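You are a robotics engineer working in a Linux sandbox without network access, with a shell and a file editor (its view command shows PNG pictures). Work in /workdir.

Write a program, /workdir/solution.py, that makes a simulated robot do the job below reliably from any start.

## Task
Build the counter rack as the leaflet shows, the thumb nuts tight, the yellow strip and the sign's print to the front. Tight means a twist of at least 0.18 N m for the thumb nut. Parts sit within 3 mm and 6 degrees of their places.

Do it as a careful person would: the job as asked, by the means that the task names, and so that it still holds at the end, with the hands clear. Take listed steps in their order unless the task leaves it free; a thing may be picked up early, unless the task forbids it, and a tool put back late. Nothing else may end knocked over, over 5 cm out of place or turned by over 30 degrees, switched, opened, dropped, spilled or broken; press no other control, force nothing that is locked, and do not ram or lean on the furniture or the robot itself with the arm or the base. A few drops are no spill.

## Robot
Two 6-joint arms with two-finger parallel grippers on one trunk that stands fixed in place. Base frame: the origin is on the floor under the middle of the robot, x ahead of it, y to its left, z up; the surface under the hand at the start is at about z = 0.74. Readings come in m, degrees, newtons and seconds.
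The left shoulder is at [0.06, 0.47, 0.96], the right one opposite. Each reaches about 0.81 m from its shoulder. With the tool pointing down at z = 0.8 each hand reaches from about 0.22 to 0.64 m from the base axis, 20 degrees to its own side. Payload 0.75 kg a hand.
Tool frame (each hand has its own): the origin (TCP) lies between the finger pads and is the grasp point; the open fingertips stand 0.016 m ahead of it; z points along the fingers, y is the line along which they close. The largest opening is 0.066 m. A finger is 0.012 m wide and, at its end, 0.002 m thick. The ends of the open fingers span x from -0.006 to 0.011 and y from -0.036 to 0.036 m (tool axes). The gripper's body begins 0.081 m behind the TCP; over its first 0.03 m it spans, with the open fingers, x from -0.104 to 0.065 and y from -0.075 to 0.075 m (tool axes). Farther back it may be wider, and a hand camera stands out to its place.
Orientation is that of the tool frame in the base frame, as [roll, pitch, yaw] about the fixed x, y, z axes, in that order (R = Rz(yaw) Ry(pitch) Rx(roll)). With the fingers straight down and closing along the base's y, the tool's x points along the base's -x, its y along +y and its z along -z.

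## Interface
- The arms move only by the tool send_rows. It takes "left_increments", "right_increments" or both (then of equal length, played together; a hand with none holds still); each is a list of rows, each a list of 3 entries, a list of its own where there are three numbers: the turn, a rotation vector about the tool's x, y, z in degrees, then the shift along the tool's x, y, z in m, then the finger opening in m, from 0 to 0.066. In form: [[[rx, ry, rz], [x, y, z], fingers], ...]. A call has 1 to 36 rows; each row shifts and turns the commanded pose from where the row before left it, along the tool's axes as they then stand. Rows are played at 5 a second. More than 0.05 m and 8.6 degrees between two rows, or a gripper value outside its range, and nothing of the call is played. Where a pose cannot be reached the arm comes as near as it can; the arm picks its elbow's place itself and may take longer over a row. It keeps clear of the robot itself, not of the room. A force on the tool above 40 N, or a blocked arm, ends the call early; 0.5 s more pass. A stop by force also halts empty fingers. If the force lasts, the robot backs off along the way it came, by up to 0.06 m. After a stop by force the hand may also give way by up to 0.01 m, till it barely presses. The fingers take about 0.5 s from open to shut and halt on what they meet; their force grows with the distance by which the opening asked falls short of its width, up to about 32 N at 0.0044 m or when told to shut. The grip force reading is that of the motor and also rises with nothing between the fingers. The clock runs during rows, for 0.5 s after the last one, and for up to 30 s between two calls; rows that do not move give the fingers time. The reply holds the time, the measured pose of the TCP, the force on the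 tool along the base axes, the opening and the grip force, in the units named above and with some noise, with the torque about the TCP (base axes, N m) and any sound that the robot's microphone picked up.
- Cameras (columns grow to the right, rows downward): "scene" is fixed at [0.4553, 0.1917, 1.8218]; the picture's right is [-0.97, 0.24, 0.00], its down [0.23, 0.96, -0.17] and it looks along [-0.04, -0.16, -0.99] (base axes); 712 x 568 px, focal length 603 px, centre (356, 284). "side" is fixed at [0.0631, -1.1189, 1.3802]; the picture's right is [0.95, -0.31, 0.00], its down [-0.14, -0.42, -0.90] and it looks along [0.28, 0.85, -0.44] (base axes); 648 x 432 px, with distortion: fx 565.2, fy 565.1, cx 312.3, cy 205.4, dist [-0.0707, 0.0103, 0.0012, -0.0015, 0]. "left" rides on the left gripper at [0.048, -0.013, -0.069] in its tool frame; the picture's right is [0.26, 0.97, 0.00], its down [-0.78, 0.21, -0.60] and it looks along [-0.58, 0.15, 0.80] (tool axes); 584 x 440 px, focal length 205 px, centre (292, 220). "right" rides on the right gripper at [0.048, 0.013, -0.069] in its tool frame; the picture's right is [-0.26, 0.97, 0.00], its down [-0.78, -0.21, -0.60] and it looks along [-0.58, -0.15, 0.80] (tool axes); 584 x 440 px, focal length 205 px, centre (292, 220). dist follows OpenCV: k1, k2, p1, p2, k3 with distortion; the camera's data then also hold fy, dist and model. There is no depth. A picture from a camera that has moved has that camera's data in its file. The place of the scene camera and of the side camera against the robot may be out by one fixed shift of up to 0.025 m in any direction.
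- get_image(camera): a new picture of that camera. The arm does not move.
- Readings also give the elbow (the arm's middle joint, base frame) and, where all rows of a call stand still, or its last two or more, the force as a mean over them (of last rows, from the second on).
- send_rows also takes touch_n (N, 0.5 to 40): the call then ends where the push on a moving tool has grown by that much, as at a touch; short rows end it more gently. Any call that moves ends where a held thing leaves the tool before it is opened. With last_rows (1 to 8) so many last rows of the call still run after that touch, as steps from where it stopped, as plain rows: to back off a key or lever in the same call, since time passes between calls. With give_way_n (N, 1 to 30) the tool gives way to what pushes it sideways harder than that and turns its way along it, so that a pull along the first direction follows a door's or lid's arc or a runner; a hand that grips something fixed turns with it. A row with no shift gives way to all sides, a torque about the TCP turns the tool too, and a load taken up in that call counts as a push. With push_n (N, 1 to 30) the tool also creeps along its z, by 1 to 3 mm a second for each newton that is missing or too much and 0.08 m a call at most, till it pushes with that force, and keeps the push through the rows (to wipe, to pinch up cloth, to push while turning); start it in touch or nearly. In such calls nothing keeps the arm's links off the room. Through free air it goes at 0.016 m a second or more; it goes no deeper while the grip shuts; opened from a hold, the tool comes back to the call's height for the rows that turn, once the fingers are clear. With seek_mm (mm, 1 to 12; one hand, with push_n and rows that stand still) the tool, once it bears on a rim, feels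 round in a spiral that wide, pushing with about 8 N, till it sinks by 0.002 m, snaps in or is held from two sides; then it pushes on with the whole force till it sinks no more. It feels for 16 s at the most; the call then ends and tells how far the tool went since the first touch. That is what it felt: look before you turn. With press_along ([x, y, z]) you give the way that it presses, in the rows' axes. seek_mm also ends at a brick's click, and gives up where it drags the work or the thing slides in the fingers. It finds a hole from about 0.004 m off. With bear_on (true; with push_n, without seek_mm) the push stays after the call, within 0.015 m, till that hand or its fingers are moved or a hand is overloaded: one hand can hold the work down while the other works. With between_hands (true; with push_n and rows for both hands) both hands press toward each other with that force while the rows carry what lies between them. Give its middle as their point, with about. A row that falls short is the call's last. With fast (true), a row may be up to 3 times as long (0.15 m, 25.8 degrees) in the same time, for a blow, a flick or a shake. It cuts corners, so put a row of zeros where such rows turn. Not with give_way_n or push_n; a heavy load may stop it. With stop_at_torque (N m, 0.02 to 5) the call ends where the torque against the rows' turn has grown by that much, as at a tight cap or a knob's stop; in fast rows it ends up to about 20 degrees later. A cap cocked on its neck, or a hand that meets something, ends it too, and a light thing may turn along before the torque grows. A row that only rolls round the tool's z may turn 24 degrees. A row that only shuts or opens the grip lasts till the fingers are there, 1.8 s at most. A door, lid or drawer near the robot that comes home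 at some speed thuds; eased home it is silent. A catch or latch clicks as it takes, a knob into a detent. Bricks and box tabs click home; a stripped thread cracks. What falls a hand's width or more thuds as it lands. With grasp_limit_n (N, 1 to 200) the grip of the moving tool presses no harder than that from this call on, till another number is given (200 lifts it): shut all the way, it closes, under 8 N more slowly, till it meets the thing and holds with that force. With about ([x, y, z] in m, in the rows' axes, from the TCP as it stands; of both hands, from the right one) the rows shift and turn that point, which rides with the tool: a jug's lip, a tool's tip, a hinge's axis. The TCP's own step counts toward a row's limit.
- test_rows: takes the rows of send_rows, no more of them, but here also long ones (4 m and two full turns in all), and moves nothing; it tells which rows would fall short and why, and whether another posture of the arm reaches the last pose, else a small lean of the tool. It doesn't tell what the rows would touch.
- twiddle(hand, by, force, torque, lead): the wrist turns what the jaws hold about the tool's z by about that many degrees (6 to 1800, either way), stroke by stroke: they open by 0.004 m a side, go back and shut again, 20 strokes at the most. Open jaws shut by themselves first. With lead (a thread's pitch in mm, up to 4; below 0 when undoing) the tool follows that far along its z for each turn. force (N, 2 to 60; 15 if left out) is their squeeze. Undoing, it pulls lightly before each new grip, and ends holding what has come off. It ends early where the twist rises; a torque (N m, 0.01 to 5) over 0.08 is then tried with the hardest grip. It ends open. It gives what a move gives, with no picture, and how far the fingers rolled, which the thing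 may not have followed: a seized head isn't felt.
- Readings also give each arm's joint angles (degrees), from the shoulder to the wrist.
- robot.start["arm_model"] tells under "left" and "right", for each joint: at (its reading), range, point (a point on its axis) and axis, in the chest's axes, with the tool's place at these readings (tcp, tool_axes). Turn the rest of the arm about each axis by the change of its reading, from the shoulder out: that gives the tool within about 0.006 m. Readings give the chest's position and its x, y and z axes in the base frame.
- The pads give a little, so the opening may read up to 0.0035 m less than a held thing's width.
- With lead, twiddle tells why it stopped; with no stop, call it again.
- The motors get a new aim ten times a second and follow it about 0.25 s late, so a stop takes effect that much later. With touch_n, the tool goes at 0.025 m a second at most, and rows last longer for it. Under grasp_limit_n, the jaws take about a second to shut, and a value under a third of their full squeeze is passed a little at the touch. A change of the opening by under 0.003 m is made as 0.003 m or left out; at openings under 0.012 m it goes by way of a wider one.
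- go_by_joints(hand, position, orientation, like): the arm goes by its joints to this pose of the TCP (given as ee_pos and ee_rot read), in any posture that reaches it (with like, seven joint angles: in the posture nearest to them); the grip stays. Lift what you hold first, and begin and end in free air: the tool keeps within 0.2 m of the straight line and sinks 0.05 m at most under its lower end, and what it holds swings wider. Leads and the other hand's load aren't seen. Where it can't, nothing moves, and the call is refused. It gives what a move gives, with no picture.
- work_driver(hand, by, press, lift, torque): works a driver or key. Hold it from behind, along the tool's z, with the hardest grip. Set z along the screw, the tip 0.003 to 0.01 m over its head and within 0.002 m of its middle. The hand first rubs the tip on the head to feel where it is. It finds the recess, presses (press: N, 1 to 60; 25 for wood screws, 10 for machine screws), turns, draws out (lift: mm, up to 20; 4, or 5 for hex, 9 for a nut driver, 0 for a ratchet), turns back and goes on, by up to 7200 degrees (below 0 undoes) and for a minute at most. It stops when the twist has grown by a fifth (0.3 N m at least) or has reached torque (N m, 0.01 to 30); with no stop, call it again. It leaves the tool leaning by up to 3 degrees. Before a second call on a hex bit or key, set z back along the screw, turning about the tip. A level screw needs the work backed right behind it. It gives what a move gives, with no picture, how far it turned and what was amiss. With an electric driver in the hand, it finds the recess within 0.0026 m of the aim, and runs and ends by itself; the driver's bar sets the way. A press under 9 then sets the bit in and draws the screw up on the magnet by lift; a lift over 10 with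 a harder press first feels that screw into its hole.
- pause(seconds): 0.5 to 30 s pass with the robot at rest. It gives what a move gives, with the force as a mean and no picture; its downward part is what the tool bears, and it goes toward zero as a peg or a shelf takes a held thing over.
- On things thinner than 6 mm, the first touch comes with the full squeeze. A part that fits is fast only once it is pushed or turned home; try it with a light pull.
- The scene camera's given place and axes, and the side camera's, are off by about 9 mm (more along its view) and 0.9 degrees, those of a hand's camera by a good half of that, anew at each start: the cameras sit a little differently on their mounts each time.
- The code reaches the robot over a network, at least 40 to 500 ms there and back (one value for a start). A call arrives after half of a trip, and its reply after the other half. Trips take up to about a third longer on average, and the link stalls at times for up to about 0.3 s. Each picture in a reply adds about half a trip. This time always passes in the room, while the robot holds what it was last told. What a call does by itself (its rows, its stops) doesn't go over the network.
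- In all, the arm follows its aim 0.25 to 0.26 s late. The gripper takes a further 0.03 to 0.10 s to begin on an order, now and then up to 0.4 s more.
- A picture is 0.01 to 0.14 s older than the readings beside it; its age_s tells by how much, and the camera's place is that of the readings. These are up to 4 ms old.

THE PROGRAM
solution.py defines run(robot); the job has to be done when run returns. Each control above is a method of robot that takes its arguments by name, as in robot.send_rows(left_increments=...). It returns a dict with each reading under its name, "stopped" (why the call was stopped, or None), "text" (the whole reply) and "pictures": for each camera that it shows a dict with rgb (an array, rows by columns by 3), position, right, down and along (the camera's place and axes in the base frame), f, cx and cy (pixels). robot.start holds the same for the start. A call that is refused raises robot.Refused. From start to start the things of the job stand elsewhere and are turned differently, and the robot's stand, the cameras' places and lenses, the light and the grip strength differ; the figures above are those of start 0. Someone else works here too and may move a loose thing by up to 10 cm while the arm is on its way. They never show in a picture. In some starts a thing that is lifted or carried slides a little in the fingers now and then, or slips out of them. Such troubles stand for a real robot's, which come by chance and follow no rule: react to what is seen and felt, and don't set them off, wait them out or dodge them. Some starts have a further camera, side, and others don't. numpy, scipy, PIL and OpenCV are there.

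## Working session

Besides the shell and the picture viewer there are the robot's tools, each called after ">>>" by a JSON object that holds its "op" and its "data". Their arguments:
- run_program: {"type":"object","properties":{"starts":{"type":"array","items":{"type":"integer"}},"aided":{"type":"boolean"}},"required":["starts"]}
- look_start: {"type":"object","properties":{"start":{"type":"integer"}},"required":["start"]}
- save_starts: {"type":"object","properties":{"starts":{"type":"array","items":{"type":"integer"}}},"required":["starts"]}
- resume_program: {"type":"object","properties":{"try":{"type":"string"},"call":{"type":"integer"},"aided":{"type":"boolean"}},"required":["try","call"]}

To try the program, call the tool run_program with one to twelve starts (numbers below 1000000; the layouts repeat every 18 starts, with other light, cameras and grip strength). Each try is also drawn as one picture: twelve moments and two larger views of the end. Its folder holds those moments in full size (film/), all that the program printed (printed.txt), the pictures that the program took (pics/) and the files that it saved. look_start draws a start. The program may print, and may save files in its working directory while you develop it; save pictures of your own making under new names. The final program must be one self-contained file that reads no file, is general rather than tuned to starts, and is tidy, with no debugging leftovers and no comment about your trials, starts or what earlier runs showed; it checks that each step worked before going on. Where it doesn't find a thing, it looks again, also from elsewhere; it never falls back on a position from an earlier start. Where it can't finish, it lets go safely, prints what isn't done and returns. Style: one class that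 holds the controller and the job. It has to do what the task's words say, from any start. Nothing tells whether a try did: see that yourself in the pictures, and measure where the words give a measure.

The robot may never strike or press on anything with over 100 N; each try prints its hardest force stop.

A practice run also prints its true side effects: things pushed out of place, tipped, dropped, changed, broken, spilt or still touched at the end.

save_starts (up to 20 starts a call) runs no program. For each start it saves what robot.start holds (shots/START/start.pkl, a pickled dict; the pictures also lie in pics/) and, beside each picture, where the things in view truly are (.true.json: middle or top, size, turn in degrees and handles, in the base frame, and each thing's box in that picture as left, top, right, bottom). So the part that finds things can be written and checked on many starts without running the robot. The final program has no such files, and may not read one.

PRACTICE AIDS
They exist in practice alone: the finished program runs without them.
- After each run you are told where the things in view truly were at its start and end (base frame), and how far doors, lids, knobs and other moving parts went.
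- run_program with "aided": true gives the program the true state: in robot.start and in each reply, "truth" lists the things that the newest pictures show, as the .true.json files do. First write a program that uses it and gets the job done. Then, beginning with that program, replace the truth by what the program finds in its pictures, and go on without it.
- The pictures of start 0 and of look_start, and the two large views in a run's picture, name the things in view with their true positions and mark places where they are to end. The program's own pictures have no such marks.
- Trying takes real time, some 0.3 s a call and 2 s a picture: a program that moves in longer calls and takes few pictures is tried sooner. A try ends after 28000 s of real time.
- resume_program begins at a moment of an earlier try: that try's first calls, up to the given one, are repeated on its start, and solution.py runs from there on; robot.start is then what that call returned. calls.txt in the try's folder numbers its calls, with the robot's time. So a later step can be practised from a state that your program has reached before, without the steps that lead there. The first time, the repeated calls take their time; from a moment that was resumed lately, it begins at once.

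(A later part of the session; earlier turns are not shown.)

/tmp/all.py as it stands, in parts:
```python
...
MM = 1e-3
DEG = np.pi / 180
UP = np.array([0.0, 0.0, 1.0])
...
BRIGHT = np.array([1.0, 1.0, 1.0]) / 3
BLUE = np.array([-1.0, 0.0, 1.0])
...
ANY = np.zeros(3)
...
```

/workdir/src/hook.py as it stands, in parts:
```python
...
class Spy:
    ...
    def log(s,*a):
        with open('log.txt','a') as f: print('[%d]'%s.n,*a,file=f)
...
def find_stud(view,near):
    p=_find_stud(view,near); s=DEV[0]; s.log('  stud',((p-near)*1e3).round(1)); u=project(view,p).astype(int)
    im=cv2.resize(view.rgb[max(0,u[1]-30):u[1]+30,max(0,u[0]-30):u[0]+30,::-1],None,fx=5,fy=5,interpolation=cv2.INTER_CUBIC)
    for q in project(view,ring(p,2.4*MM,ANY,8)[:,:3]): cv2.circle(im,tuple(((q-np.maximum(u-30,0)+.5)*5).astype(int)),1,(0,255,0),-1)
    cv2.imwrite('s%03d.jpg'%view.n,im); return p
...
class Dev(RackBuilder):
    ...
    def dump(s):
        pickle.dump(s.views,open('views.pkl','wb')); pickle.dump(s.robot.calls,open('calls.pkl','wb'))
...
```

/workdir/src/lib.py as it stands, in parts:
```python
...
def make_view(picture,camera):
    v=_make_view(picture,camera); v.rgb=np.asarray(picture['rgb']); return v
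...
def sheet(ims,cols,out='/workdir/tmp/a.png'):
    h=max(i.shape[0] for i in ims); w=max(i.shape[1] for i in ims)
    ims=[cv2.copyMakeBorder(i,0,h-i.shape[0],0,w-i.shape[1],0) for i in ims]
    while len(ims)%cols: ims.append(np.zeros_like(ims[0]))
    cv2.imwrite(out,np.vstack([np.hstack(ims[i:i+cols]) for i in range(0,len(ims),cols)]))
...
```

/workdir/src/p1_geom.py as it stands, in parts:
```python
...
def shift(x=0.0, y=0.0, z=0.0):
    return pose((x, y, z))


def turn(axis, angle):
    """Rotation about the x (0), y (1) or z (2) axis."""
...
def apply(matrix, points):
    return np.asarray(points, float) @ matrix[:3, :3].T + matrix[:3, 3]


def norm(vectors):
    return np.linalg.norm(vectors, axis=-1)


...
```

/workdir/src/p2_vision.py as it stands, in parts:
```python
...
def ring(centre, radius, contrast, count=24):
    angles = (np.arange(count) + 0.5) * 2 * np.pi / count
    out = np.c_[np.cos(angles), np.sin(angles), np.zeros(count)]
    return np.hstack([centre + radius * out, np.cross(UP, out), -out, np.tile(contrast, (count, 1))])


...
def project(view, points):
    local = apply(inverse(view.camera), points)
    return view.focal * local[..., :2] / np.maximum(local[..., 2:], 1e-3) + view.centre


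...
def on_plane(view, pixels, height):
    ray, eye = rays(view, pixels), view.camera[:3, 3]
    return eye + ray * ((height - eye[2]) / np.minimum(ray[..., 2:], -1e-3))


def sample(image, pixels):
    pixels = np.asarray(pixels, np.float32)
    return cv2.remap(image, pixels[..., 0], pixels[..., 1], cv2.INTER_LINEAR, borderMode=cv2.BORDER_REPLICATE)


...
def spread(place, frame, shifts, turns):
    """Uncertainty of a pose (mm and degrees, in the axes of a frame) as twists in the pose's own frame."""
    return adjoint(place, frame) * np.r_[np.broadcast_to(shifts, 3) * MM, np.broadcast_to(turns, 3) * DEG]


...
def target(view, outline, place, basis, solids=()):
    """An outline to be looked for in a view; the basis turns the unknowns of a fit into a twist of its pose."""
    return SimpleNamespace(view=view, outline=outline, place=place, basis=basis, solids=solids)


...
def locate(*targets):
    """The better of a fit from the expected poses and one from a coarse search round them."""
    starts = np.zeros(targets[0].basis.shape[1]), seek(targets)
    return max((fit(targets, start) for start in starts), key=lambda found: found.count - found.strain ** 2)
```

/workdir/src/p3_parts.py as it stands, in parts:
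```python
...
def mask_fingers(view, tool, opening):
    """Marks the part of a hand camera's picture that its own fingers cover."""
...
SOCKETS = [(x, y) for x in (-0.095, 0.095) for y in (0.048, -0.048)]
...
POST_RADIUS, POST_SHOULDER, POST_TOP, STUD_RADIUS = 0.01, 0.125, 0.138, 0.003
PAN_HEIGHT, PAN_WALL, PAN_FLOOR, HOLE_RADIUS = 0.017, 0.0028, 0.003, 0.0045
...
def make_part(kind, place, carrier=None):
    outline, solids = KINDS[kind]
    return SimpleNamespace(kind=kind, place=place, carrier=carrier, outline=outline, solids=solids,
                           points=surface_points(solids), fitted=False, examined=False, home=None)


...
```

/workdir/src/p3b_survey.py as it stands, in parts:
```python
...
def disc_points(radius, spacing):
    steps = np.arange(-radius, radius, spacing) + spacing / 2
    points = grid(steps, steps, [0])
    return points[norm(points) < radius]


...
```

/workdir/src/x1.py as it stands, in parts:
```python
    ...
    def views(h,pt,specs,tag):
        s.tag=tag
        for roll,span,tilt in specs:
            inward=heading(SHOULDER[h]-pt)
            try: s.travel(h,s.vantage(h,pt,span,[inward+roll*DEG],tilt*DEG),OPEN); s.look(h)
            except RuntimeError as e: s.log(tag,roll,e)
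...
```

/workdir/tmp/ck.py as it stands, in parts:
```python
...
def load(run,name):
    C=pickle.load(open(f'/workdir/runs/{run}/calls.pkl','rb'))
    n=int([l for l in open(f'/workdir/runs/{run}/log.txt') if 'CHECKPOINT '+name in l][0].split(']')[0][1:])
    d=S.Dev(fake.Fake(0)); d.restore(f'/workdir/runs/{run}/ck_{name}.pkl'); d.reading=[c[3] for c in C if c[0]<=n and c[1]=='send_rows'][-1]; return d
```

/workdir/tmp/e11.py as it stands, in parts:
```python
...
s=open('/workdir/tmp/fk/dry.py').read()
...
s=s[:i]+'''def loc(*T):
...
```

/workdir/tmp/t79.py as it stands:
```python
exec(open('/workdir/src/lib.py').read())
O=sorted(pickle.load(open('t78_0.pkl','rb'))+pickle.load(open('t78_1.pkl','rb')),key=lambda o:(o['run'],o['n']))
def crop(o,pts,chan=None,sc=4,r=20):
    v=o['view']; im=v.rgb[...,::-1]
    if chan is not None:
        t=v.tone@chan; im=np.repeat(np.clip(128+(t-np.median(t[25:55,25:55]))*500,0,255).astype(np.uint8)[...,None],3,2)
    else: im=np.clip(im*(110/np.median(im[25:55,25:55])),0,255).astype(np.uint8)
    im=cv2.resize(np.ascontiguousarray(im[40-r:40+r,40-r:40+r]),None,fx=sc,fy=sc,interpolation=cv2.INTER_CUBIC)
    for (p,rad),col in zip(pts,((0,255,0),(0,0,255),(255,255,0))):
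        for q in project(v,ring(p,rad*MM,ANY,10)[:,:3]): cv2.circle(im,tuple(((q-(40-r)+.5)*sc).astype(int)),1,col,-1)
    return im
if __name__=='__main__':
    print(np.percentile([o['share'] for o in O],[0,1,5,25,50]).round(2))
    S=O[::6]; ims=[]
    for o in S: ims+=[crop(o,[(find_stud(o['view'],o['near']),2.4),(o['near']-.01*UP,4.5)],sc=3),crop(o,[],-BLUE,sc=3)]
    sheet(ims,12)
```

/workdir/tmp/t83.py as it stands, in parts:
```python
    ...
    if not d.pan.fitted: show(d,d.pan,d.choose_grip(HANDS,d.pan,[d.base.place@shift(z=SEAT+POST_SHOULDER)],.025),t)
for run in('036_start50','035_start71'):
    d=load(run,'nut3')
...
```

```bash
cd /workdir/tmp; cat > t91.py <<'E'
exec(open('/workdir/src/lib.py').read())
import re
out=[]
for r in sorted(glob.glob('/workdir/runs/037_start*'))[int(sys.argv[1])::2]:
    run=r.split('/')[-1]; L=open(r+'/log.txt').read()
    N=[int(m) for m in re.findall(r'\[(\d+)\]\s+stud \[',L)]
    V={d['n']:d for d in pickle.load(open(r+'/views.pkl','rb'))}; C=pickle.load(open(r+'/calls.pkl','rb'))
    G=[n for n,name,kw,x in C if name=='get_image']; R={n:x for n,name,kw,x in C}
    files=sorted((f for f in glob.glob(r+'/pics/*.png') if '/000_' not in f),key=lambda f:int(f.split('/')[-1].split('_')[0]))
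    files=dict(zip(G,files[len(files)-len(G):]))
    dips=[(int(m[0]),np.array(m[1].split(),float)/1e3,np.array(m[2].split(),float)) for m in re.findall(r'\[(\d+)\] DIP.*?top \[(.*?)\] rest \[(.*?)\]',L)]
    for n in N:
        d=V[n]; rgb=cv2.imread(files[n])[...,::-1]
        v=make_view(dict(rgb=rgb,f=d['focal'],cx=d['centre'][0]+.5,cy=d['centre'][1]+.5),d['camera']); mask_fingers(v,d['tool'],d['opening'])
        T=[t for t in R[n].get('truth') or [] if 'pan' in t['name']]; nxt=[x for x in dips if x[0]>n]
        if not T or not nxt or T[0]['tilt']>1: continue
        T=T[0]; top=nxt[0][1]; g=shift(T['centre'][0],T['centre'][1],.881)@turn(2,T['yaw']*DEG)
        k=np.argmin([norm(apply(g,(*q,0))[:2]-top[:2]) for q in SOCKETS])
        g=shift(*(top[:2]-apply(g,(*SOCKETS[k],0))[:2]))@g
        pan=make_part('pan',g); f=locate(target(v,pan.outline,g,np.hstack([spread(g,g,(5,5,1),(.3,.3,2))])))
        near=apply(f.place,(*SOCKETS[k],POST_TOP-POST_SHOULDER)); u=project(v,near).astype(int); x0,y0=u-40
        c=SimpleNamespace(rgb=v.rgb[y0:y0+80,x0:x0+80].copy(),tone=v.tone[y0:y0+80,x0:x0+80].copy(),camera=v.camera,focal=v.focal,centre=v.centre-[x0,y0])
        out.append(dict(run=run,n=n,view=c,near=near,share=f.share,count=f.count,top=top,rest=nxt[0][2]))
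pickle.dump(out,open('t91_%s.pkl'%sys.argv[1],'wb')); print(len(out))
E
python3 t91.py 0 & python3 t91.py 1; wait
cat > t92.py <<'E'
exec(open("t79.py").read().rsplit("if __name__",1)[0])
O+=sorted(pickle.load(open('t91_0.pkl','rb'))+pickle.load(open('t91_1.pkl','rb')),key=lambda o:(o['run'],o['n']))
if __name__=='__main__':
    S=[o for o in O if (o['run'],o['n']) in [('037_start73',n) for n in (457,466,472,482,491,541)]+[('037_start78',n) for n in (397,406,413,421,611,619)]]
    ims=[]
    for o in S: ims+=[crop(o,[(find_stud(o['view'],o['near']),2.4),(o['near']-.01*UP,4.5)],sc=6,r=18),crop(o,[],-BLUE*1.5,sc=6,r=18)]
    sheet(ims,6); print(len(O))
E
python3 t92.py
```

```text
65
87
360
```

View /workdir/tmp/a.png

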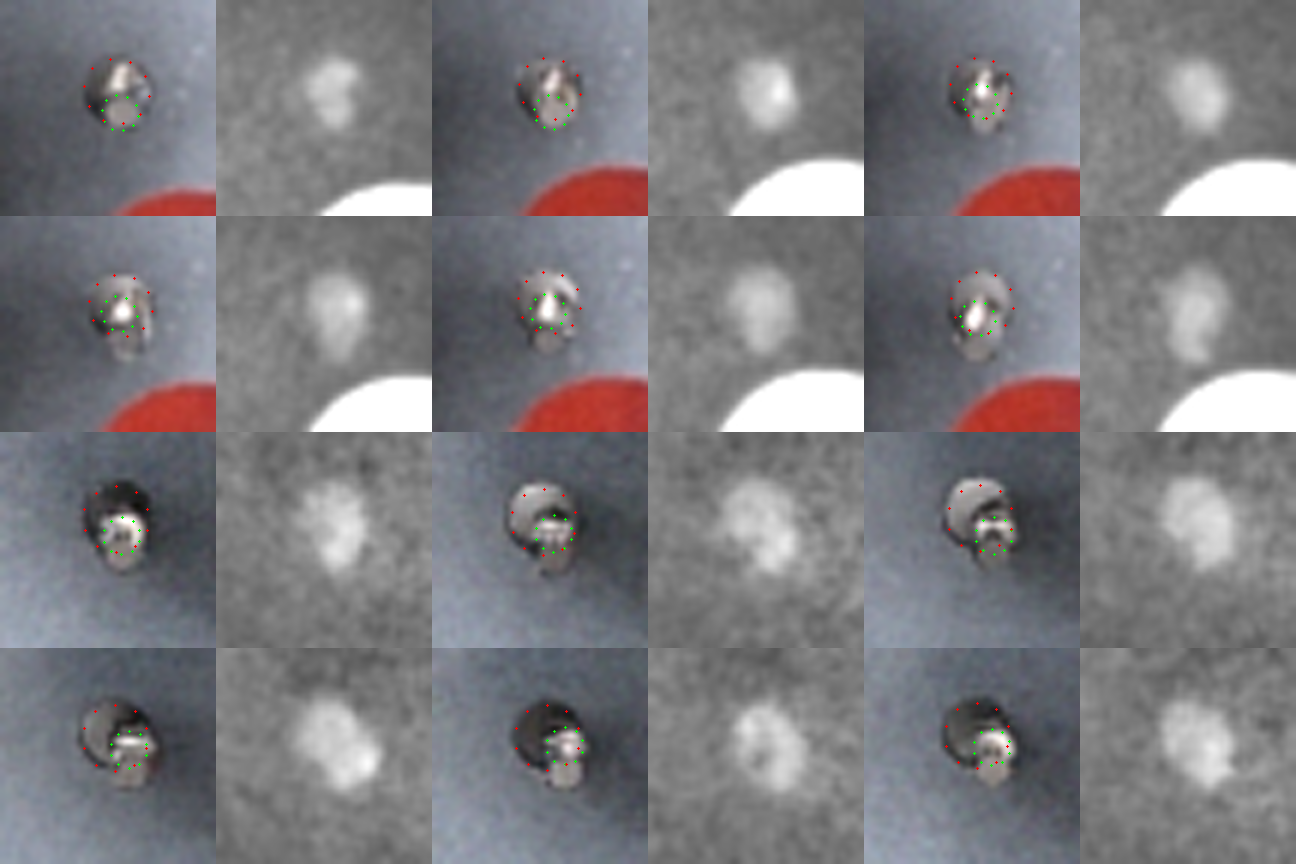

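```bash
cd /workdir/tmp; cat > t93.py <<'E'
exec(open("t92.py").read().rsplit("if __name__",1)[0])
def find2(view, near, w=1., lev=.45, ws=.9):
    light, grey = ((view.tone @ contrast).astype(np.float32) for contrast in (BRIGHT - BLUE / 2, -BLUE))
    offsets, cells = disc_points(3.1 * MM, 0.12 * MM), disc_points(9 * MM, 0.45 * MM)
    jut, strain = (POST_TOP - POST_SHOULDER - PAN_FLOOR) * UP, (norm(offsets) / 0.008) ** 2

    def around(image, spots, radius):
        return sample(image, project(view, spots[:, None] + ring(np.zeros(3), radius * MM, ANY)[:, :3]))

    holes = near - jut + offsets
    rims = (np.tanh(np.abs(around(light, holes, 4.2) - around(light, holes, 5.6)) / 0.15)
            + np.tanh((around(grey, holes, 3.6) - around(grey, holes, 6)) / 0.1))
    hole = holes[np.argmax(rims.mean(1) - strain)]
    tops, gap = hole + jut + offsets, on_plane(view, project(view, hole), near[2])
    grey -= np.median(around(grey, hole[None], 8))
    core, inner, outer = (around(light, tops, radius) for radius in (0.6, 1.6, 2.9))
    discs = np.tanh((inner - outer) / 0.15) + np.tanh(around(grey, tops, 1.6) / 0.06) / 2
    discs = discs.mean(1) - 3 * np.hstack([core, inner]).std(1) - strain
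    tones, metal = (sample(image, project(view, gap + cells[None]))[0] for image in (light, grey))
    within = norm(cells) < 4.3 * MM
    tones = within * (tones - tones[within].mean()) / (tones[within].std() + 1e-3)
    metal = ~within * np.tanh(4 * (metal / max(np.quantile(metal, 0.9), 0.02) - lev))
    away, slant = gap + cells - tops[:, None], 1.3 * (gap - hole - jut)
    along = np.clip(away @ slant / (slant @ slant + 1e-9), 0, 1)
    stud = norm(away - along[..., None] * slant) < STUD_RADIUS
    signs = np.where(stud, -1, 1) * (norm(away) > 2.4 * MM)
    return tops[np.argmax(discs + (ws * signs @ tones + w * stud @ metal) / within.sum())]
if __name__=='__main__':
    ims=[]; t=time.time(); D=[]
    if os.path.exists('t93.pkl'): A=pickle.load(open('t93.pkl','rb'))
    else: A=[find_stud(o['view'],o['near']) for o in O]; pickle.dump(A,open('t93.pkl','wb'))
    for k,(o,a) in enumerate(zip(O,A)):
        if o['run']=='035_start71' and 600<o['n']<625: continue
        b=find2(o['view'],o['near'],*map(float,sys.argv[1:])); D.append(norm(a-b)*1e3)
        if norm(a-b)>.7*MM:
            im=crop(o,[(b,2.4),(a,2.4)],sc=5,r=14); cv2.putText(im,str(k),(2,12),0,.45,(0,255,255)); ims.append(im)
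    print(len(ims),np.percentile(D,[50,75,90]).round(2),(time.time()-t)/len(O)); sheet(ims[:66],11)
E
python3 t93.py 4 .45 .9
```

```text
57 [0.24 0.38 1.97] 0.454635880390803
```

View /workdir/tmp/a.png

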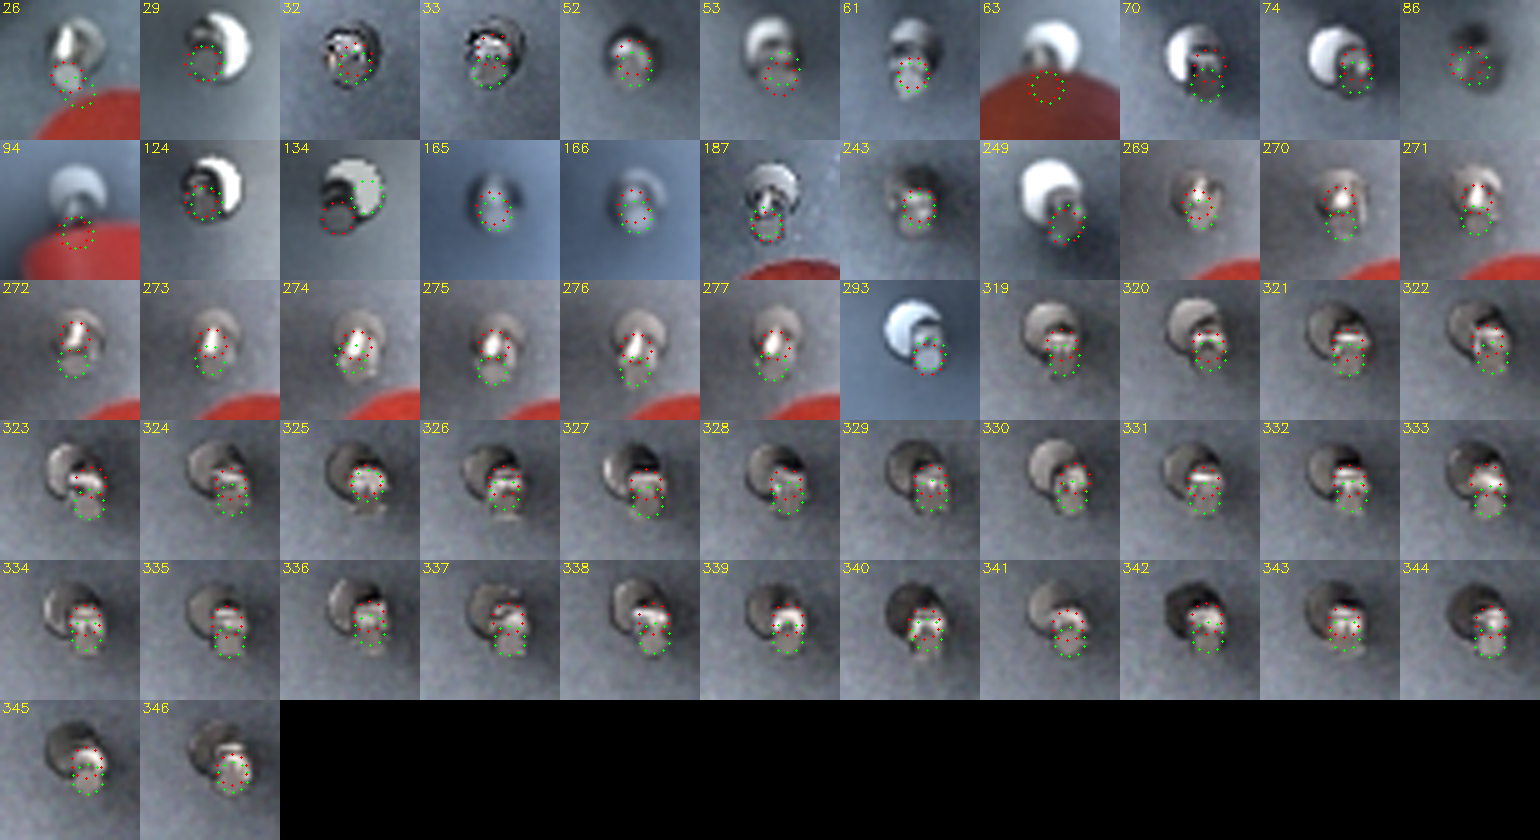

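```bash
cd /workdir/tmp; python3 - <<'E'
s=open('t93.py').read()
s=s.replace("    metal = ~within * np.tanh(4 * (metal / max(np.quantile(metal, 0.9), 0.02) - lev))\n","    metal = ~within * (metal < 0.35) * np.clip(3 * (metal / np.quantile(metal[within], 0.7).clip(0.02) - lev), low, 1)\n").replace("ws=.9)","ws=.9,low=-.5)")
s=s.replace("        if norm(a-b)>.7*MM:","        if norm(a-b)>.7*MM or k in (26,134):")
open('t93.py','w').write(s)
E
python3 t93.py 4 .45 .9 -.5
```

```text
52 [0.17 0.34 1.43] 0.39827335940466985
```

View /workdir/tmp/a.png

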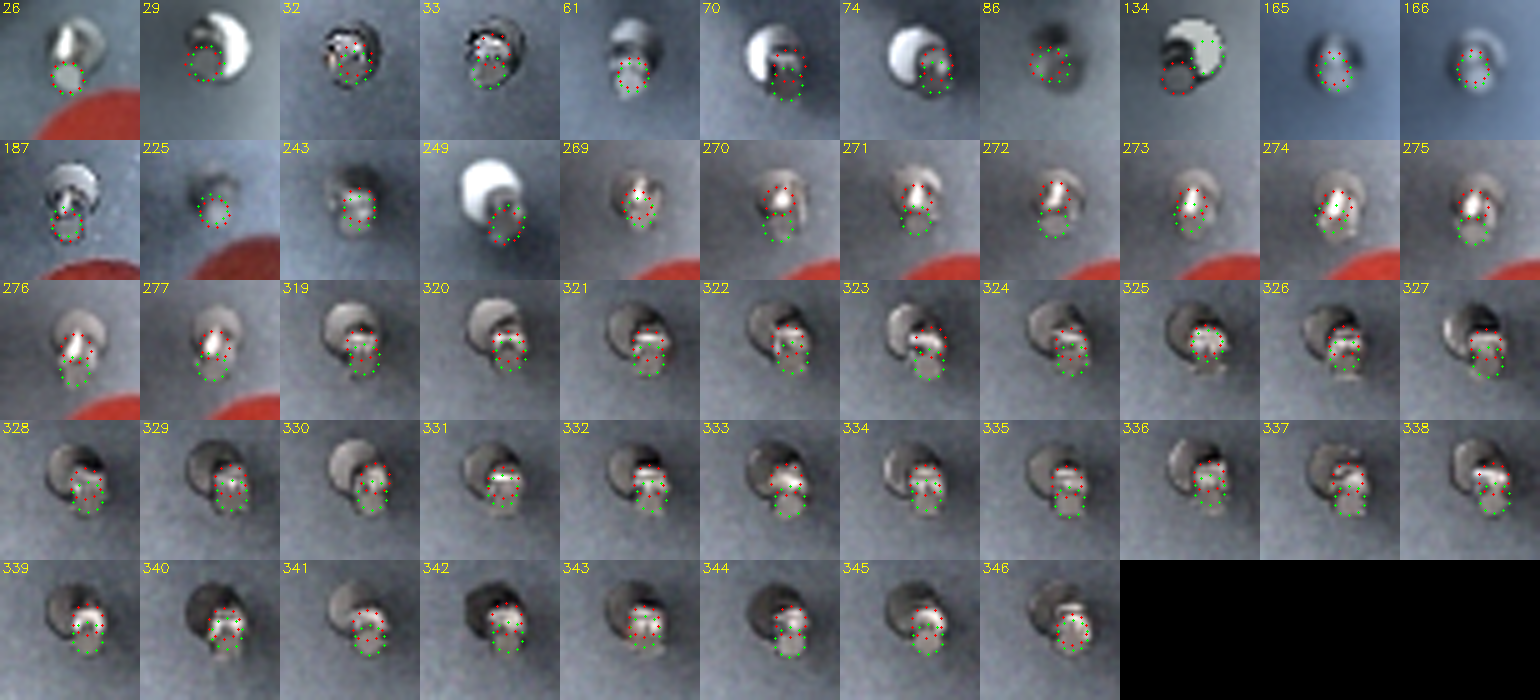

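```bash
cd /workdir/tmp; cat > t94.py <<'E'
import glob,pickle,re,numpy as np,sys
F={}
for r in sorted(glob.glob('/workdir/runs/0[123]*_start*')):
    try: C=pickle.load(open(r+'/calls.pkl','rb'))
    except Exception: continue
    g=[max(c[3].get('left_gripper_force',0),c[3].get('right_gripper_force',0)) for c in C]
    if g and max(g)>5: F.setdefault(int(r.split('start')[-1]),[]).append((round(np.percentile([x for x in g if x>5],80)),r[-11:-8].strip('/')))
print(sorted((v[-1][0],k) for k,v in F.items()))
print([(k,v) for k,v in F.items() if v[-1][0]<24])
E
python3 t94.py; cd ..; echo; awk '/===== the top pan/,/CHECKPOINT thetoppan/' runs/037_start50/log.txt | grep -v "fit \[" | cut -c1-170 | head -70;  awk '/===== nut 1/,/CHECKPOINT nut1/' runs/037_start72/log.txt | sed -n 14,36p | cut -c1-200
```

```text
[(21, 35), (21, 59), (23, 39), (24, 47), (25, 76), (26, 41), (27, 4), (27, 46), (27, 55), (28, 2), (28, 10), (28, 21), (29, 20), (30, 45), (31, 23), (31, 36), (31, 42), (31, 58), (31, 69), (32, 61), (32, 63), (32, 74), (33, 11), (33, 14), (33, 19), (33, 26), (33, 27), (33, 29), (33, 30), (33, 31), (33, 33), (33, 40), (33, 43), (33, 44), (33, 48), (33, 50), (33, 56), (33, 57), (33, 60), (33, 62), (33, 66), (33, 67), (33, 71), (33, 72), (33, 73), (33, 75), (33, 77), (33, 78), (33, 79)]
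[(35, [(21, '029'), (21, '033'), (21, '034')]), (39, [(23, '034')]), (59, [(21, '035')])]

[267] ===== the top pan t 582.5 cpu 105
[269] PICK pan left cost 0.4 lean 0 1 [-1. 35. 99.  0. 46. 86.] [-46.  38.  63.  -0.  80.  43.] to [0.3489 0.0956 0.8831]
[272] settle left True 0 [-0.3  0.4 -0.7] -> [-0.3  0.4 -0.7] [0.1 0.1 0.2]
[277]   held [-0.8 -0.2 -2.9 -0.4  0.4 -0.3] open 0.0143 [([0.42, 0.465, 0.799], -87.0, 0, [0.788, 0.811])]
[280] WATCHER True [-0.1212 -0.1409  0.2109] 32
[285] settle left True 2 [-0.   0.8 -6.9] -> [-0.6 -0.  -0.5] [0.1 0.1 0.2]
[287] miss pan [ 0.1 -1.6 16.7  0.4 -0.9  0.4] TRUE (array([  0.9,  -3. , 169. ]), 'tilt', 1, 'yaw', 0, [0.895, 0.923])
[289] settle left True 1 [-1.  -0.   0.4] -> [-0.2 -0.4 -1.3] [0.3 0.1 0.2]
[291] miss pan [ 0.  -0.1 16.6  0.   0.3  0.1] TRUE (array([  1.,  -2., 170.]), 'tilt', 1, 'yaw', 0, [0.898, 0.922])
[294] LOWER 3 of 4 10.6 F [10.3, -9.0, 15.8]
[296] miss pan [ 2.2  0.5  7.2 -0.6 -3.3 -0.1] TRUE (array([  2.,  -1., 160.]), 'tilt', 4, 'yaw', 0, [0.879, 0.92])
[303] settle left True 3 [-1.   0.6  0.2] -> [ 0.8 -0.6 -0.9] [0.3 0.  0. ]
[305] miss pan [ 1.6 -0.2 17.8  0.1  0.2 -0.2] TRUE (array([  2.,  -2., 170.]), 'tilt', 0, 'yaw', 0, [0.898, 0.922])
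[309] settle left True 3 [ 1.1  0.6 -3.8] -> [-0.1  0.8  0.9] [ 0.   0.3 -0.1]
[311] miss pan [-1.  -0.6 18.1  0.1  0.2  0.1] TRUE (array([ -0.,  -2., 171.]), 'tilt', 1, 'yaw', 0, [0.899, 0.923])
[312] settle left True 0 [-0.5 -0.2  1.1] -> [-0.5 -0.2  1.1] [0.  0.2 0.2]
[314] miss pan [-1.3  0.2 17.  -0.1 -0.1  0.2] TRUE (array([  1.,  -2., 172.]), 'tilt', 1, 'yaw', 0, [0.899, 0.926])
[316] settle left True 1 [-0.8 -0.4  0.1] -> [-0.1  0.8 -0. ] [ 0.  -0.3  0.1]
[318] miss pan [ 0.8 -1.3 20.6 -0.2  0.1  0.1] TRUE (array([  1.9,  -3. , 173. ]), 'tilt', 1, 'yaw', 0, [0.9, 0.925])
[321] LOWER 3 of 4 8.2 F [3.4, -4.5, 11.1]
[323] miss pan [ 2.5 -1.  12.9 -0.1  0.4 -0.3] TRUE (array([  3. ,  -2.1, 165. ]), 'tilt', 0, 'yaw', 0, [0.894, 0.917])
[328] settle left True 1 [0.8 1.1 2.6] -> [-0.1  0.5 -0.6] [ 0.4  0.2 -0.2]
[330] miss pan [-1.8  0.3 14.9 -0.4  0.1 -0.4] TRUE (array([  2.9,  -3.1, 170. ]), 'tilt', 1, 'yaw', -1, [0.898, 0.922])
[332] settle left True 1 [-0.3  0.4 -1.3] -> [-0.2 -0.2 -1.8] [0.3 0.2 0.1]
[334] miss pan [-0.3 -0.7 16.9  0.1  0.1  0.2] TRUE (array([  4.9,  -3.1, 172. ]), 'tilt', 1, 'yaw', 0, [0.9, 0.924])
[336] LOWER 2 of 4 6.7 F [11.8, -13.9, 15.9]
[338] miss pan [ 2.9 -0.4 11.  -0.4  0.1 -0.1] TRUE (array([  5.9,  -3.1, 166. ]), 'tilt', 1, 'yaw', 0, [0.894, 0.918])
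[343] settle left True 1 [-1.5 -0.8 -1. ] -> [ 0.4  0.2 -0. ] [-0.2 -0.  -0. ]
[345] miss pan [-0.2 -0.3 17.3  0.4 -0.2 -0.2] TRUE (array([  1.9,  -3. , 171. ]), 'tilt', 0, 'yaw', 0, [0.9, 0.922])
[349] LOWER 4 of 4 12.3 F [-4.9, 7.4, 5.6]
[351] miss pan [-0.8  0.7  3.1  0.8 -3.6  0.1] TRUE (array([  2.,  -2., 159.]), 'tilt', 4, 'yaw', 0, [0.88, 0.918])
[358] settle left True 3 [1.3 0.2 1.2] -> [ 0.   0.3 -2.8] [-0.1  0.2  0.2]
[360] miss pan [ 0.8 -0.7 14.6 -0.4 -0.1  0.1] TRUE (array([  5. ,  -2.1, 170. ]), 'tilt', 1, 'yaw', 0, [0.897, 0.922])
[364] settle left True 3 [ 0.3  1.1 -2.4] -> [ 0.6 -0.3 -0.5] [0.  0.  0.1]
[366] miss pan [-0.8  0.5 17.5  0.1 -0.2  0.1] TRUE (array([  4. ,  -0.1, 173. ]), 'tilt', 0, 'yaw', 0, [0.901, 0.925])
[368] settle left True 1 [ 0.5 -0.7  1.4] -> [-0.4 -0.6 -0. ] [ 0.1 -0.1  0.2]
[370] miss pan [ 1.7 -2.2 20.6 -0.   0.2  0.2] TRUE (array([  5. ,  -2.1, 173. ]), 'tilt', 0, 'yaw', 0, [0.9, 0.925])
[373] settle left True 2 [ 1.8  0.1 -1. ] -> [-0.  -0.7 -0. ] [-0.  -0.   0.1]
[375] miss pan [-1.1  1.1 15.4  0.1 -0.3  0.1] TRUE (array([  4. ,  -0.1, 170. ]), 'tilt', 0, 'yaw', 0, [0.899, 0.922])
[377] LOWER 2 of 4 5.1 F [13.5, -15.9, 16.7]
[379] miss pan [0.7 4.3 9.6 0.  0.5 0.3] TRUE (array([  4. ,   1.9, 165. ]), 'tilt', 0, 'yaw', 0, [0.894, 0.917])
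[384] settle left True 1 [ 0.  -1.5 -0.2] -> [-0.2  0.5  0.6] [ 0.2  0.  -0. ]
[386] miss pan [ 0.4 -0.7 18.6 -0.1  0.3 -0.1] TRUE (array([  2.9,  -5.1, 174. ]), 'tilt', 1, 'yaw', 0, [0.901, 0.927])
[389] LOWER 3 of 4 7.8 F [12.3, -14.4, 15.7]
[391] miss pan [ 0.7 -3.3 10.2 -0.3 -0.1 -0. ] TRUE (array([  4.9,  -5.1, 166. ]), 'tilt', 1, 'yaw', 0, [0.894, 0.917])
[399] settle left True 4 [0.1 1.5 0.8] -> [ 0.5  1.  -1.2] [-0.   0.2  0.1]
[401] miss pan [-1.4  0.3 16.3 -0.5 -0.4 -0.1] TRUE (array([  2.,  -1., 171.]), 'tilt', 1, 'yaw', 0, [0.898, 0.924])
[402] settle left True 0 [0.6 0.2 1.5] -> [0.6 0.2 1.5] [-0.1  0.1 -0. ]
[404] miss pan [-0.1  0.3 20.   0.1 -0.2  0.1] TRUE (array([  3. ,  -1.1, 175. ]), 'tilt', 1, 'yaw', 0, [0.903, 0.927])
[407] LOWER 3 of 4 8.9 F [12.2, -13.4, 16.1]
[409] miss pan [ 2.6  1.  13.8 -0.3  0.1  0. ] TRUE (array([  4. ,  -0.1, 165. ]), 'tilt', 1, 'yaw', 0, [0.894, 0.917])
[413] settle left True 0 [-0.2 -0.1  0.5] -> [-0.2 -0.1  0.5] [-0.2 -0.3 -0.1]
[415] miss pan [-0.2 -0.7 17.5  0.9 -0.  -0.1] TRUE (array([  4.9,  -4.1, 173. ]), 'tilt', 0, 'yaw', 0, [0.901, 0.924])
[417] LOWER 2 of 4 7.3 F [3.6, -3.9, 8.4]
[419] miss pan [ 2.4 -2.9 10.5  0.6 -0.3 -0.3] TRUE (array([  5.9,  -5.1, 165. ]), 'tilt', 0, 'yaw', 0, [0.894, 0.916])
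[420] FAULT the pan doesn't go into its place ['fit_pan', 'mount', 'insert']
[426] SURVEY edge 0.28 leaflet [0.7   0.126] [('base', [0, -3, 0, 0]), ('pan', [-4, -3, 1, 0]), ('post board', [0.487, -0.159, 0.752]), ('sign board', [0.58, 0.403, 0.757
[429] WATCHER True [-0.1476 -0.1856  0.2   ] 40
[433] settle left True 1 [ 1.4 -0.4  0.7] -> [-0.7  0.2 -0.7] [ 0.  -0.1 -0.1]
[435] miss pan [-0.4 -0.8 17.4  0.2 -0.4 -0.3] TRUE (array([  1.9,  -3. , 172. ]), 'tilt', 1, 'yaw', 0, [0.9, 0.924])
[436] settle left True 0 [0.1 0.2 1.5] -> [0.1 0.2 1.5] [-0.1 -0.1  0.2]
[438] miss pan [ 0.6  0.3 19.2  0.2  0.   0.2] TRUE (array([  2.,  -2., 174.]), 'tilt', 0, 'yaw', 0, [0.902, 0.926])
[439] settle left True 0 [-0.4  0.5 -0.8] -> [-0.4  0.5 -0.8] [ 0.3  0.1 -0. ]
[441] miss pan [-0.9 -0.2 17.4 -0.1  0.2 -0.1] TRUE (array([  0.9,  -3. , 172. ]), 'tilt', 1, 'yaw', 0, [0.9, 0.924])
[443] LOWER 2 of 4 6.2 F [7.5, -8.8, 12.7]
[445] miss pan [ 0.5 -0.1 11.5 -0.5  0.3 -0.1] TRUE (array([  2.,  -2., 166.]), 'tilt', 1, 'yaw', 0, [0.893, 0.918])
[450] settle left True 1 [-0.8 -0.8  2.9] -> [ 0.2  0.7 -1.1] [-0.1 -0.1  0.1]
[452] miss pan [-0.7 -0.1 17.6 -0.1  0.2  0.1] TRUE (array([  2.,  -2., 172.]), 'tilt', 0, 'yaw', 0, [0.9, 0.923])
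[454] LOWER 2 of 4 6.2 F [-0.6, 2.1, 7.6]
[456] miss pan [-0.4 -0.1 10.4  0.3  0.2  0.2] TRUE (array([  2.,  -2., 165.]), 'tilt', 0, 'yaw', 0, [0.894, 0.916])
[369]   fit ['left'] nut 22 0.92 strain 0.8 [ 0.3  0.2 -0.6  0.8  0.1  0. ] sd [0.6 0.3 0.8]
[369]   fit ['left'] pan 77 0.39 strain 1.6 [-3.   2.9 -2.5  0.1  0.2  0.2] sd [0.3 0.4 1. ]
[369]   stud [2.3 3.4 0. ]
[372] settle left True 2 [ 1.  -0.6 -0.1] -> [-0.5  0.4  0.3] [-0.2 -0.2 -0. ]
[374] DIP calls 4 depth 33.1 top [461.6 111.7 893.7] rest [ 1.1 -0.9 -0.6] F [-0.2, -0.4, 8.5] (array([-99.1,  54.6, 169. ]), 'tilt', 1, 'yaw', 5, [0.894, 0.925])
[377]   fit ['left'] nut 22 0.92 strain 0.8 [ 0.3  0.2 -0.7  0.6 -0.   0. ] sd [0.6 0.3 0.8]
[377]   fit ['left'] pan 69 0.33 strain 0.5 [-0.2  0.3  0.8  0.  -0.1 -0.3] sd [0.3 0.2 0.4]
[377] FAULT the top pan isn't where it was ['fit_nut', 'start_nut', 'slip_on', 'sight_stud']
[382] SURVEY edge 0.228 leaflet [0.648 0.022] [('base', [2, 2, 0, 1]), ('pan', [4, 1, 0, 1]), ('post board', [0.441, -0.254, 0.752]), ('sign board', [0.524, 0.316, 0.757]), ('nut', [-5, 0, -1]), ('nut
[384]   fit ['left'] nut 22 0.92 strain 0.9 [ 0.3  0.2 -0.7  0.8  0.1  0. ] sd [0.6 0.3 0.8]
[384]   fit ['left'] pan 147 0.79 strain 0.9 [-0.4 -1.7 -0.1 -0.   0.3 -0.2] sd [0.2 0.2 0.4]
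[384]   stud [1.1 0.5 0. ]
[390] settle left True 5 [ 0.8  0.2 -0.2] -> [-0.6  0.1 -1.8] [-0.  -0.   0.1]
[392] DIP calls 7 depth 33.1 top [461.6 111.5 894.4] rest [ 1.6 -1.8 -1.4] F [3.4, -3.1, 13.4] (array([-98.1,  54.7, 169. ]), 'tilt', 1, 'yaw', 5, [0.894, 0.925])
[395]   fit ['left'] nut 21 0.91 strain 0.7 [ 0.3  0.1 -0.6  0.3  0.4 -0. ] sd [0.6 0.3 0.8]
[395]   fit ['left'] pan 138 0.72 strain 0.4 [-0.6 -0.5 -0.4  0.   0.   0.2] sd [0.2 0.2 0.4]
[395]   stud [ 1.8 -0.3  0. ]
[398] settle left True 2 [-0.6 -1.6 -1.1] -> [ 0.1 -0.2  0.4] [-0.1 -0.   0.2]
[401] DIP calls 5 depth 33.1 top [456.3 108.4 892.9] rest [ 1.1 -1.  -4. ] F [4.9, -4.2, 12.3] (array([-94.8,  50.9, 165. ]), 'tilt', 1, 'yaw', 6, [0.89, 0.921])
[404]   fit ['left'] nut 33 0.82 strain 0.3 [-0.1  0.3  0.3  0.   0.   0. ] sd [0.6 0.2 1.1]
[404]   regrip z [-0.0017  0.0019  0.0352] F [13.1, -14.4, -0.4] T 0.04
[406] settle left True 1 [-1.1  1.7  4. ] -> [0.2 0.5 1.3] [-0.1 -0.1  0.1]
[408]   regrip z [-0.0004  0.0007  0.0336] F [-5.9, 4.9, 9.3] T 0.02
```

```bash
cd /workdir; sed -n 150,286p src/p7_hands.py
```

```text
    def above_seat(self, hand, seat, height):
        """The tool's pose that has the held part this far above where it enters its seat."""
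        arm = self.arms[hand]
        return shift(z=STYLES[arm.held.kind].entry + height) @ seat @ inverse(arm.hold)

    def watching_pose(self, hand, rack, seat):
        """A pose of the other hand from which its camera sees the held part go onto its seat, or None."""
        part = self.arms[hand].held
        entry, feet = STYLES[part.kind].entry, STYLES[part.kind].feet
        marks = np.vstack([apply(seat, feet + (entry + z) * UP) for z in (0.004, 0.4 * part.points[:, 2].max())])
        around = apply(rack[0].place, [(*socket, PLATE) for socket in SOCKETS] if part is self.pan else PLATE * UP)
        self.reserved = [solid for z in (-entry, 0.04) for solid in arm_solids(hand, self.above_seat(hand, seat, z))]
        try:
            return self.vantage(OTHER[hand], marks, 0.27 if part is self.pan else 0.2, 0, 40, [part, hand], 0, around)
        except RuntimeError:
            return None
        finally:
            self.reserved = []

    def bring_over(self, hand, rack, seat):
        """Carries the held part over its seat, with the other hand posted to watch if there is a place for it.

        The watcher goes first and measures the bare rack, unless it would then stand in the way.
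        """
        self.watcher, self.watched, lookout = OTHER[hand], None, self.watching_pose(hand, rack, seat)
        low = self.above_seat(hand, seat, 0.01)
        high = self.raised(hand, low, low[2, 3] + (0.04 if self.arms[hand].held is self.sign else 0.02))
        if lookout is None:
            return self.travel(hand, high)
        self.reserved = arm_solids(self.watcher, lookout)
        in_the_way = self.best_route(hand, high, self.opening(hand), [self.watcher])[0] > 0.005
        self.reserved = []
        if in_the_way:
            self.travel(hand, high)
        self.travel(self.watcher, lookout, OPEN, other_stays=in_the_way)
        self.watched = self.find(rack, self.look(self.watcher, (5, 1.2)), 4, 1.5)
        if self.watched.gone:
            raise RuntimeError("the rack isn't where it was")
        if not self.watched.seen:
            self.watched = None
        if not in_the_way:
            self.travel(hand, high, other_stays=True)

    def watch(self, rack):
        """A view from the watching hand, with its camera set where it truly is against the rack."""
        view = self.look(self.watcher, (0.3, 0.1))
        reference = self.find(rack, view, 1, 0.3, self.watched.place)
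        if reference.seen:
            self.watched = reference
        view.camera, view.bare = inverse(reference.change) @ view.camera, reference.gone
        return view

    def measure(self, hand, rack):
        """Updates where the rack is and how the held part sits in the fingers, from one or both cameras."""
        arm, view = self.arms[hand], self.look(hand)
        found = self.sight(rack, view, self.rack_doubt, self.rack_doubt / 4)
        self.rack_doubt = min(np.hypot(0.8, norm(found.doubt[:2]).max() / MM), 4)
        second = None if self.watched is None else self.watch(rack)
        if not found.seen and (second is None or second.bare):
            raise RuntimeError("the rack isn't where it was")
        held = view.tool @ arm.grasp
        doubt = combined(adjoint(held, found.place) @ found.doubt, spread(held, held, (1, 0.5, 1), 0.2))
        self.check_hold(hand, view, second, doubt)

    def miss(self, part, seat):
        """How far a part's feet are beside and above their places, and how far it is tilted."""
        feet, local = STYLES[part.kind].feet, inverse(seat) @ part.place
        offsets = apply(local, feet) - feet
        return norm(offsets[:, :2]).max(), offsets[:, 2].max(), tilt_of(local)

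    def lower(self, hand, depths):
        """Lowers the tool to one depth after another, till a step leaves it well behind."""
        start, top, behind = self.planned(hand), self.tool(hand)[2, 3], 0
        for depth in depths:
            self.move(hand, shift(z=top - depth - start[2, 3]) @ start, 0.03, rest=2)
            before, behind = behind, self.tool(hand)[2, 3] - top + depth
            if behind > max(before + 0.0024, 0.0045):
                break

    def insert(self, hand, rack, local):
        """Lowers the held part onto its seat, which is given in the frame of the rack's first part.

        If the part stays up on a rim, it is lifted and tried a little to one side.
        """
        arm, part = self.arms[hand], self.arms[hand].held
        style, self.rack_doubt = STYLES[part.kind], 4
        self.bring_over(hand, rack, rack[0].place @ local)
        for aside in SLOT_SEARCH if part is self.sign else SEARCH:
            seat = shift(*aside) @ local
            self.measure(hand, rack)
            for _ in range(4):
                over = self.above_seat(hand, rack[0].place @ seat, 0.005)
                self.move(hand, over, 0.05)
                self.settle(hand, over, arm.hold[:3, 3], angle=0.5 * DEG)
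                self.measure(hand, rack)
                beside, _, tilt = self.miss(part, rack[0].place @ seat)
                if beside < 1.1 * MM and tilt < 1.5 * DEG:
                    break
            start = self.planned(hand)
            self.lower(hand, (0.008, 0.012, 0.016, style.entry + 0.007))
            self.measure(hand, rack)
            beside, above, tilt = self.miss(part, rack[0].place @ local)
            if above < style.entry / 2 and beside < style.width / 2 + 3 * MM and tilt < 4.5 * DEG:
                return
            self.move(hand, self.raised(hand, start, start[2, 3] + 0.008), 0.05)
        raise RuntimeError("the %s doesn't go into its place" % part.kind)

    def let_go(self, hand):
        arm = self.arms[hand]
        self.relax(hand)
        part, arm.held = arm.held, None
        part.place = self.tool(hand) @ arm.hold
        self.set_grip(hand, STYLES[part.kind].opening)
        self.rise(hand, 0.05)

    def set_down(self, hand, seat):
        """Puts the held part down on a flat spot."""
        arm, part = self.arms[hand], self.arms[hand].held
        tool = seat @ inverse(arm.hold)
        self.make_room(hand, seat[:3, 3])
        self.travel(hand, self.raised(hand, tool, tool[2, 3] + 0.03))
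        self.check_hold(hand, self.look(hand))
        self.move(hand, shift(z=0.012) @ seat @ inverse(arm.hold))
        self.move(hand, shift(z=-0.005) @ seat @ inverse(arm.hold), 0.03, rest=2)
        self.let_go(hand)
        part.place, part.examined = seat, False

    def put_back(self, hand):
        """Returns the held part to where it was taken from."""
        part = self.arms[hand].held
        carrier, local = part.home
        if carrier is None:
            return self.set_down(hand, local)
        self.insert(hand, [carrier], local)
        self.let_go(hand)
        part.place, part.carrier = carrier.place @ local, carrier
```

```bash
cd /workdir; for r in 033_start35 034_start35 034_start39 035_start59; do echo $r $(grep "twist\|===== nut" runs/$r/log.txt | awk '/=====/{printf "| "} /twist/{printf "%d ", $3*100}'); tail -1 runs/$r/printed.txt; done; for r in runs/03[567]_start*; do echo -n "${r:5:11}:$(awk '/===== the top pan/,/CHECKPOINT thetoppan/' $r/log.txt | grep -c LOWER)/$(awk '/===== the sign/,/CHECKPOINT thesign/' $r/log.txt | grep -c LOWER) "; done; echo; grep -n "import" src/p0_head.py
```

```text
033_start35
real 1265 cpu 139 calls 337
034_start35 | 19 23 26 20 32 25 21 36 28 35 | 19 21 27 28 22 30 32 23 33 28 28 | 20 24 11 34 42 | 16 23 22 22 34 30 27 30 27 22 35 28 23 28 28 35
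real 3535 cpu 179 calls 797
034_start39 | 19 25 34 28 25 41 35 | 13 15 20 22 28 32 39 36 | 20 28 34 33 31 30 40 39 | 10 15 20 25 30 36 41
real 2757 cpu 171 calls 701
035_start59 | 20 31 37 39 | 23 36 36 40 | 21 27 38 32 42 | 12 23 34 39 49
real 2690 cpu 223 calls 750
035_start20:1/1 035_start29:0/0 035_start36:1/1 035_start46:1/5 035_start57:1/1 035_start59:1/1 035_start62:1/1 035_start63:1/1 035_start66:0/0 035_start67:1/1 035_start69:1/1 035_start71:1/0 036_start29:2/1 036_start44:1/2 036_start47:1/1 036_start50:1/0 036_start55:1/1 036_start56:1/1 036_start58:1/1 036_start60:2/1 036_start61:1/1 036_start66:0/0 036_start71:1/2 036_start72:0/0 037_start29:1/1 037_start50:13/1 037_start55:2/0 037_start66:1/1 037_start72:1/1 037_start73:1/1 037_start74:1/2 037_start75:1/1 037_start76:1/1 037_start77:1/1 037_start78:1/1 037_start79:1/2 
6:from functools import partial
7:from itertools import cycle, dropwhile, product, takewhile
8:from types import SimpleNamespace
10:import cv2
11:import numpy as np
12:from numpy.linalg import inv as inverse
13:from scipy.optimize import least_squares
14:from scipy.spatial.transform import Rotation
```

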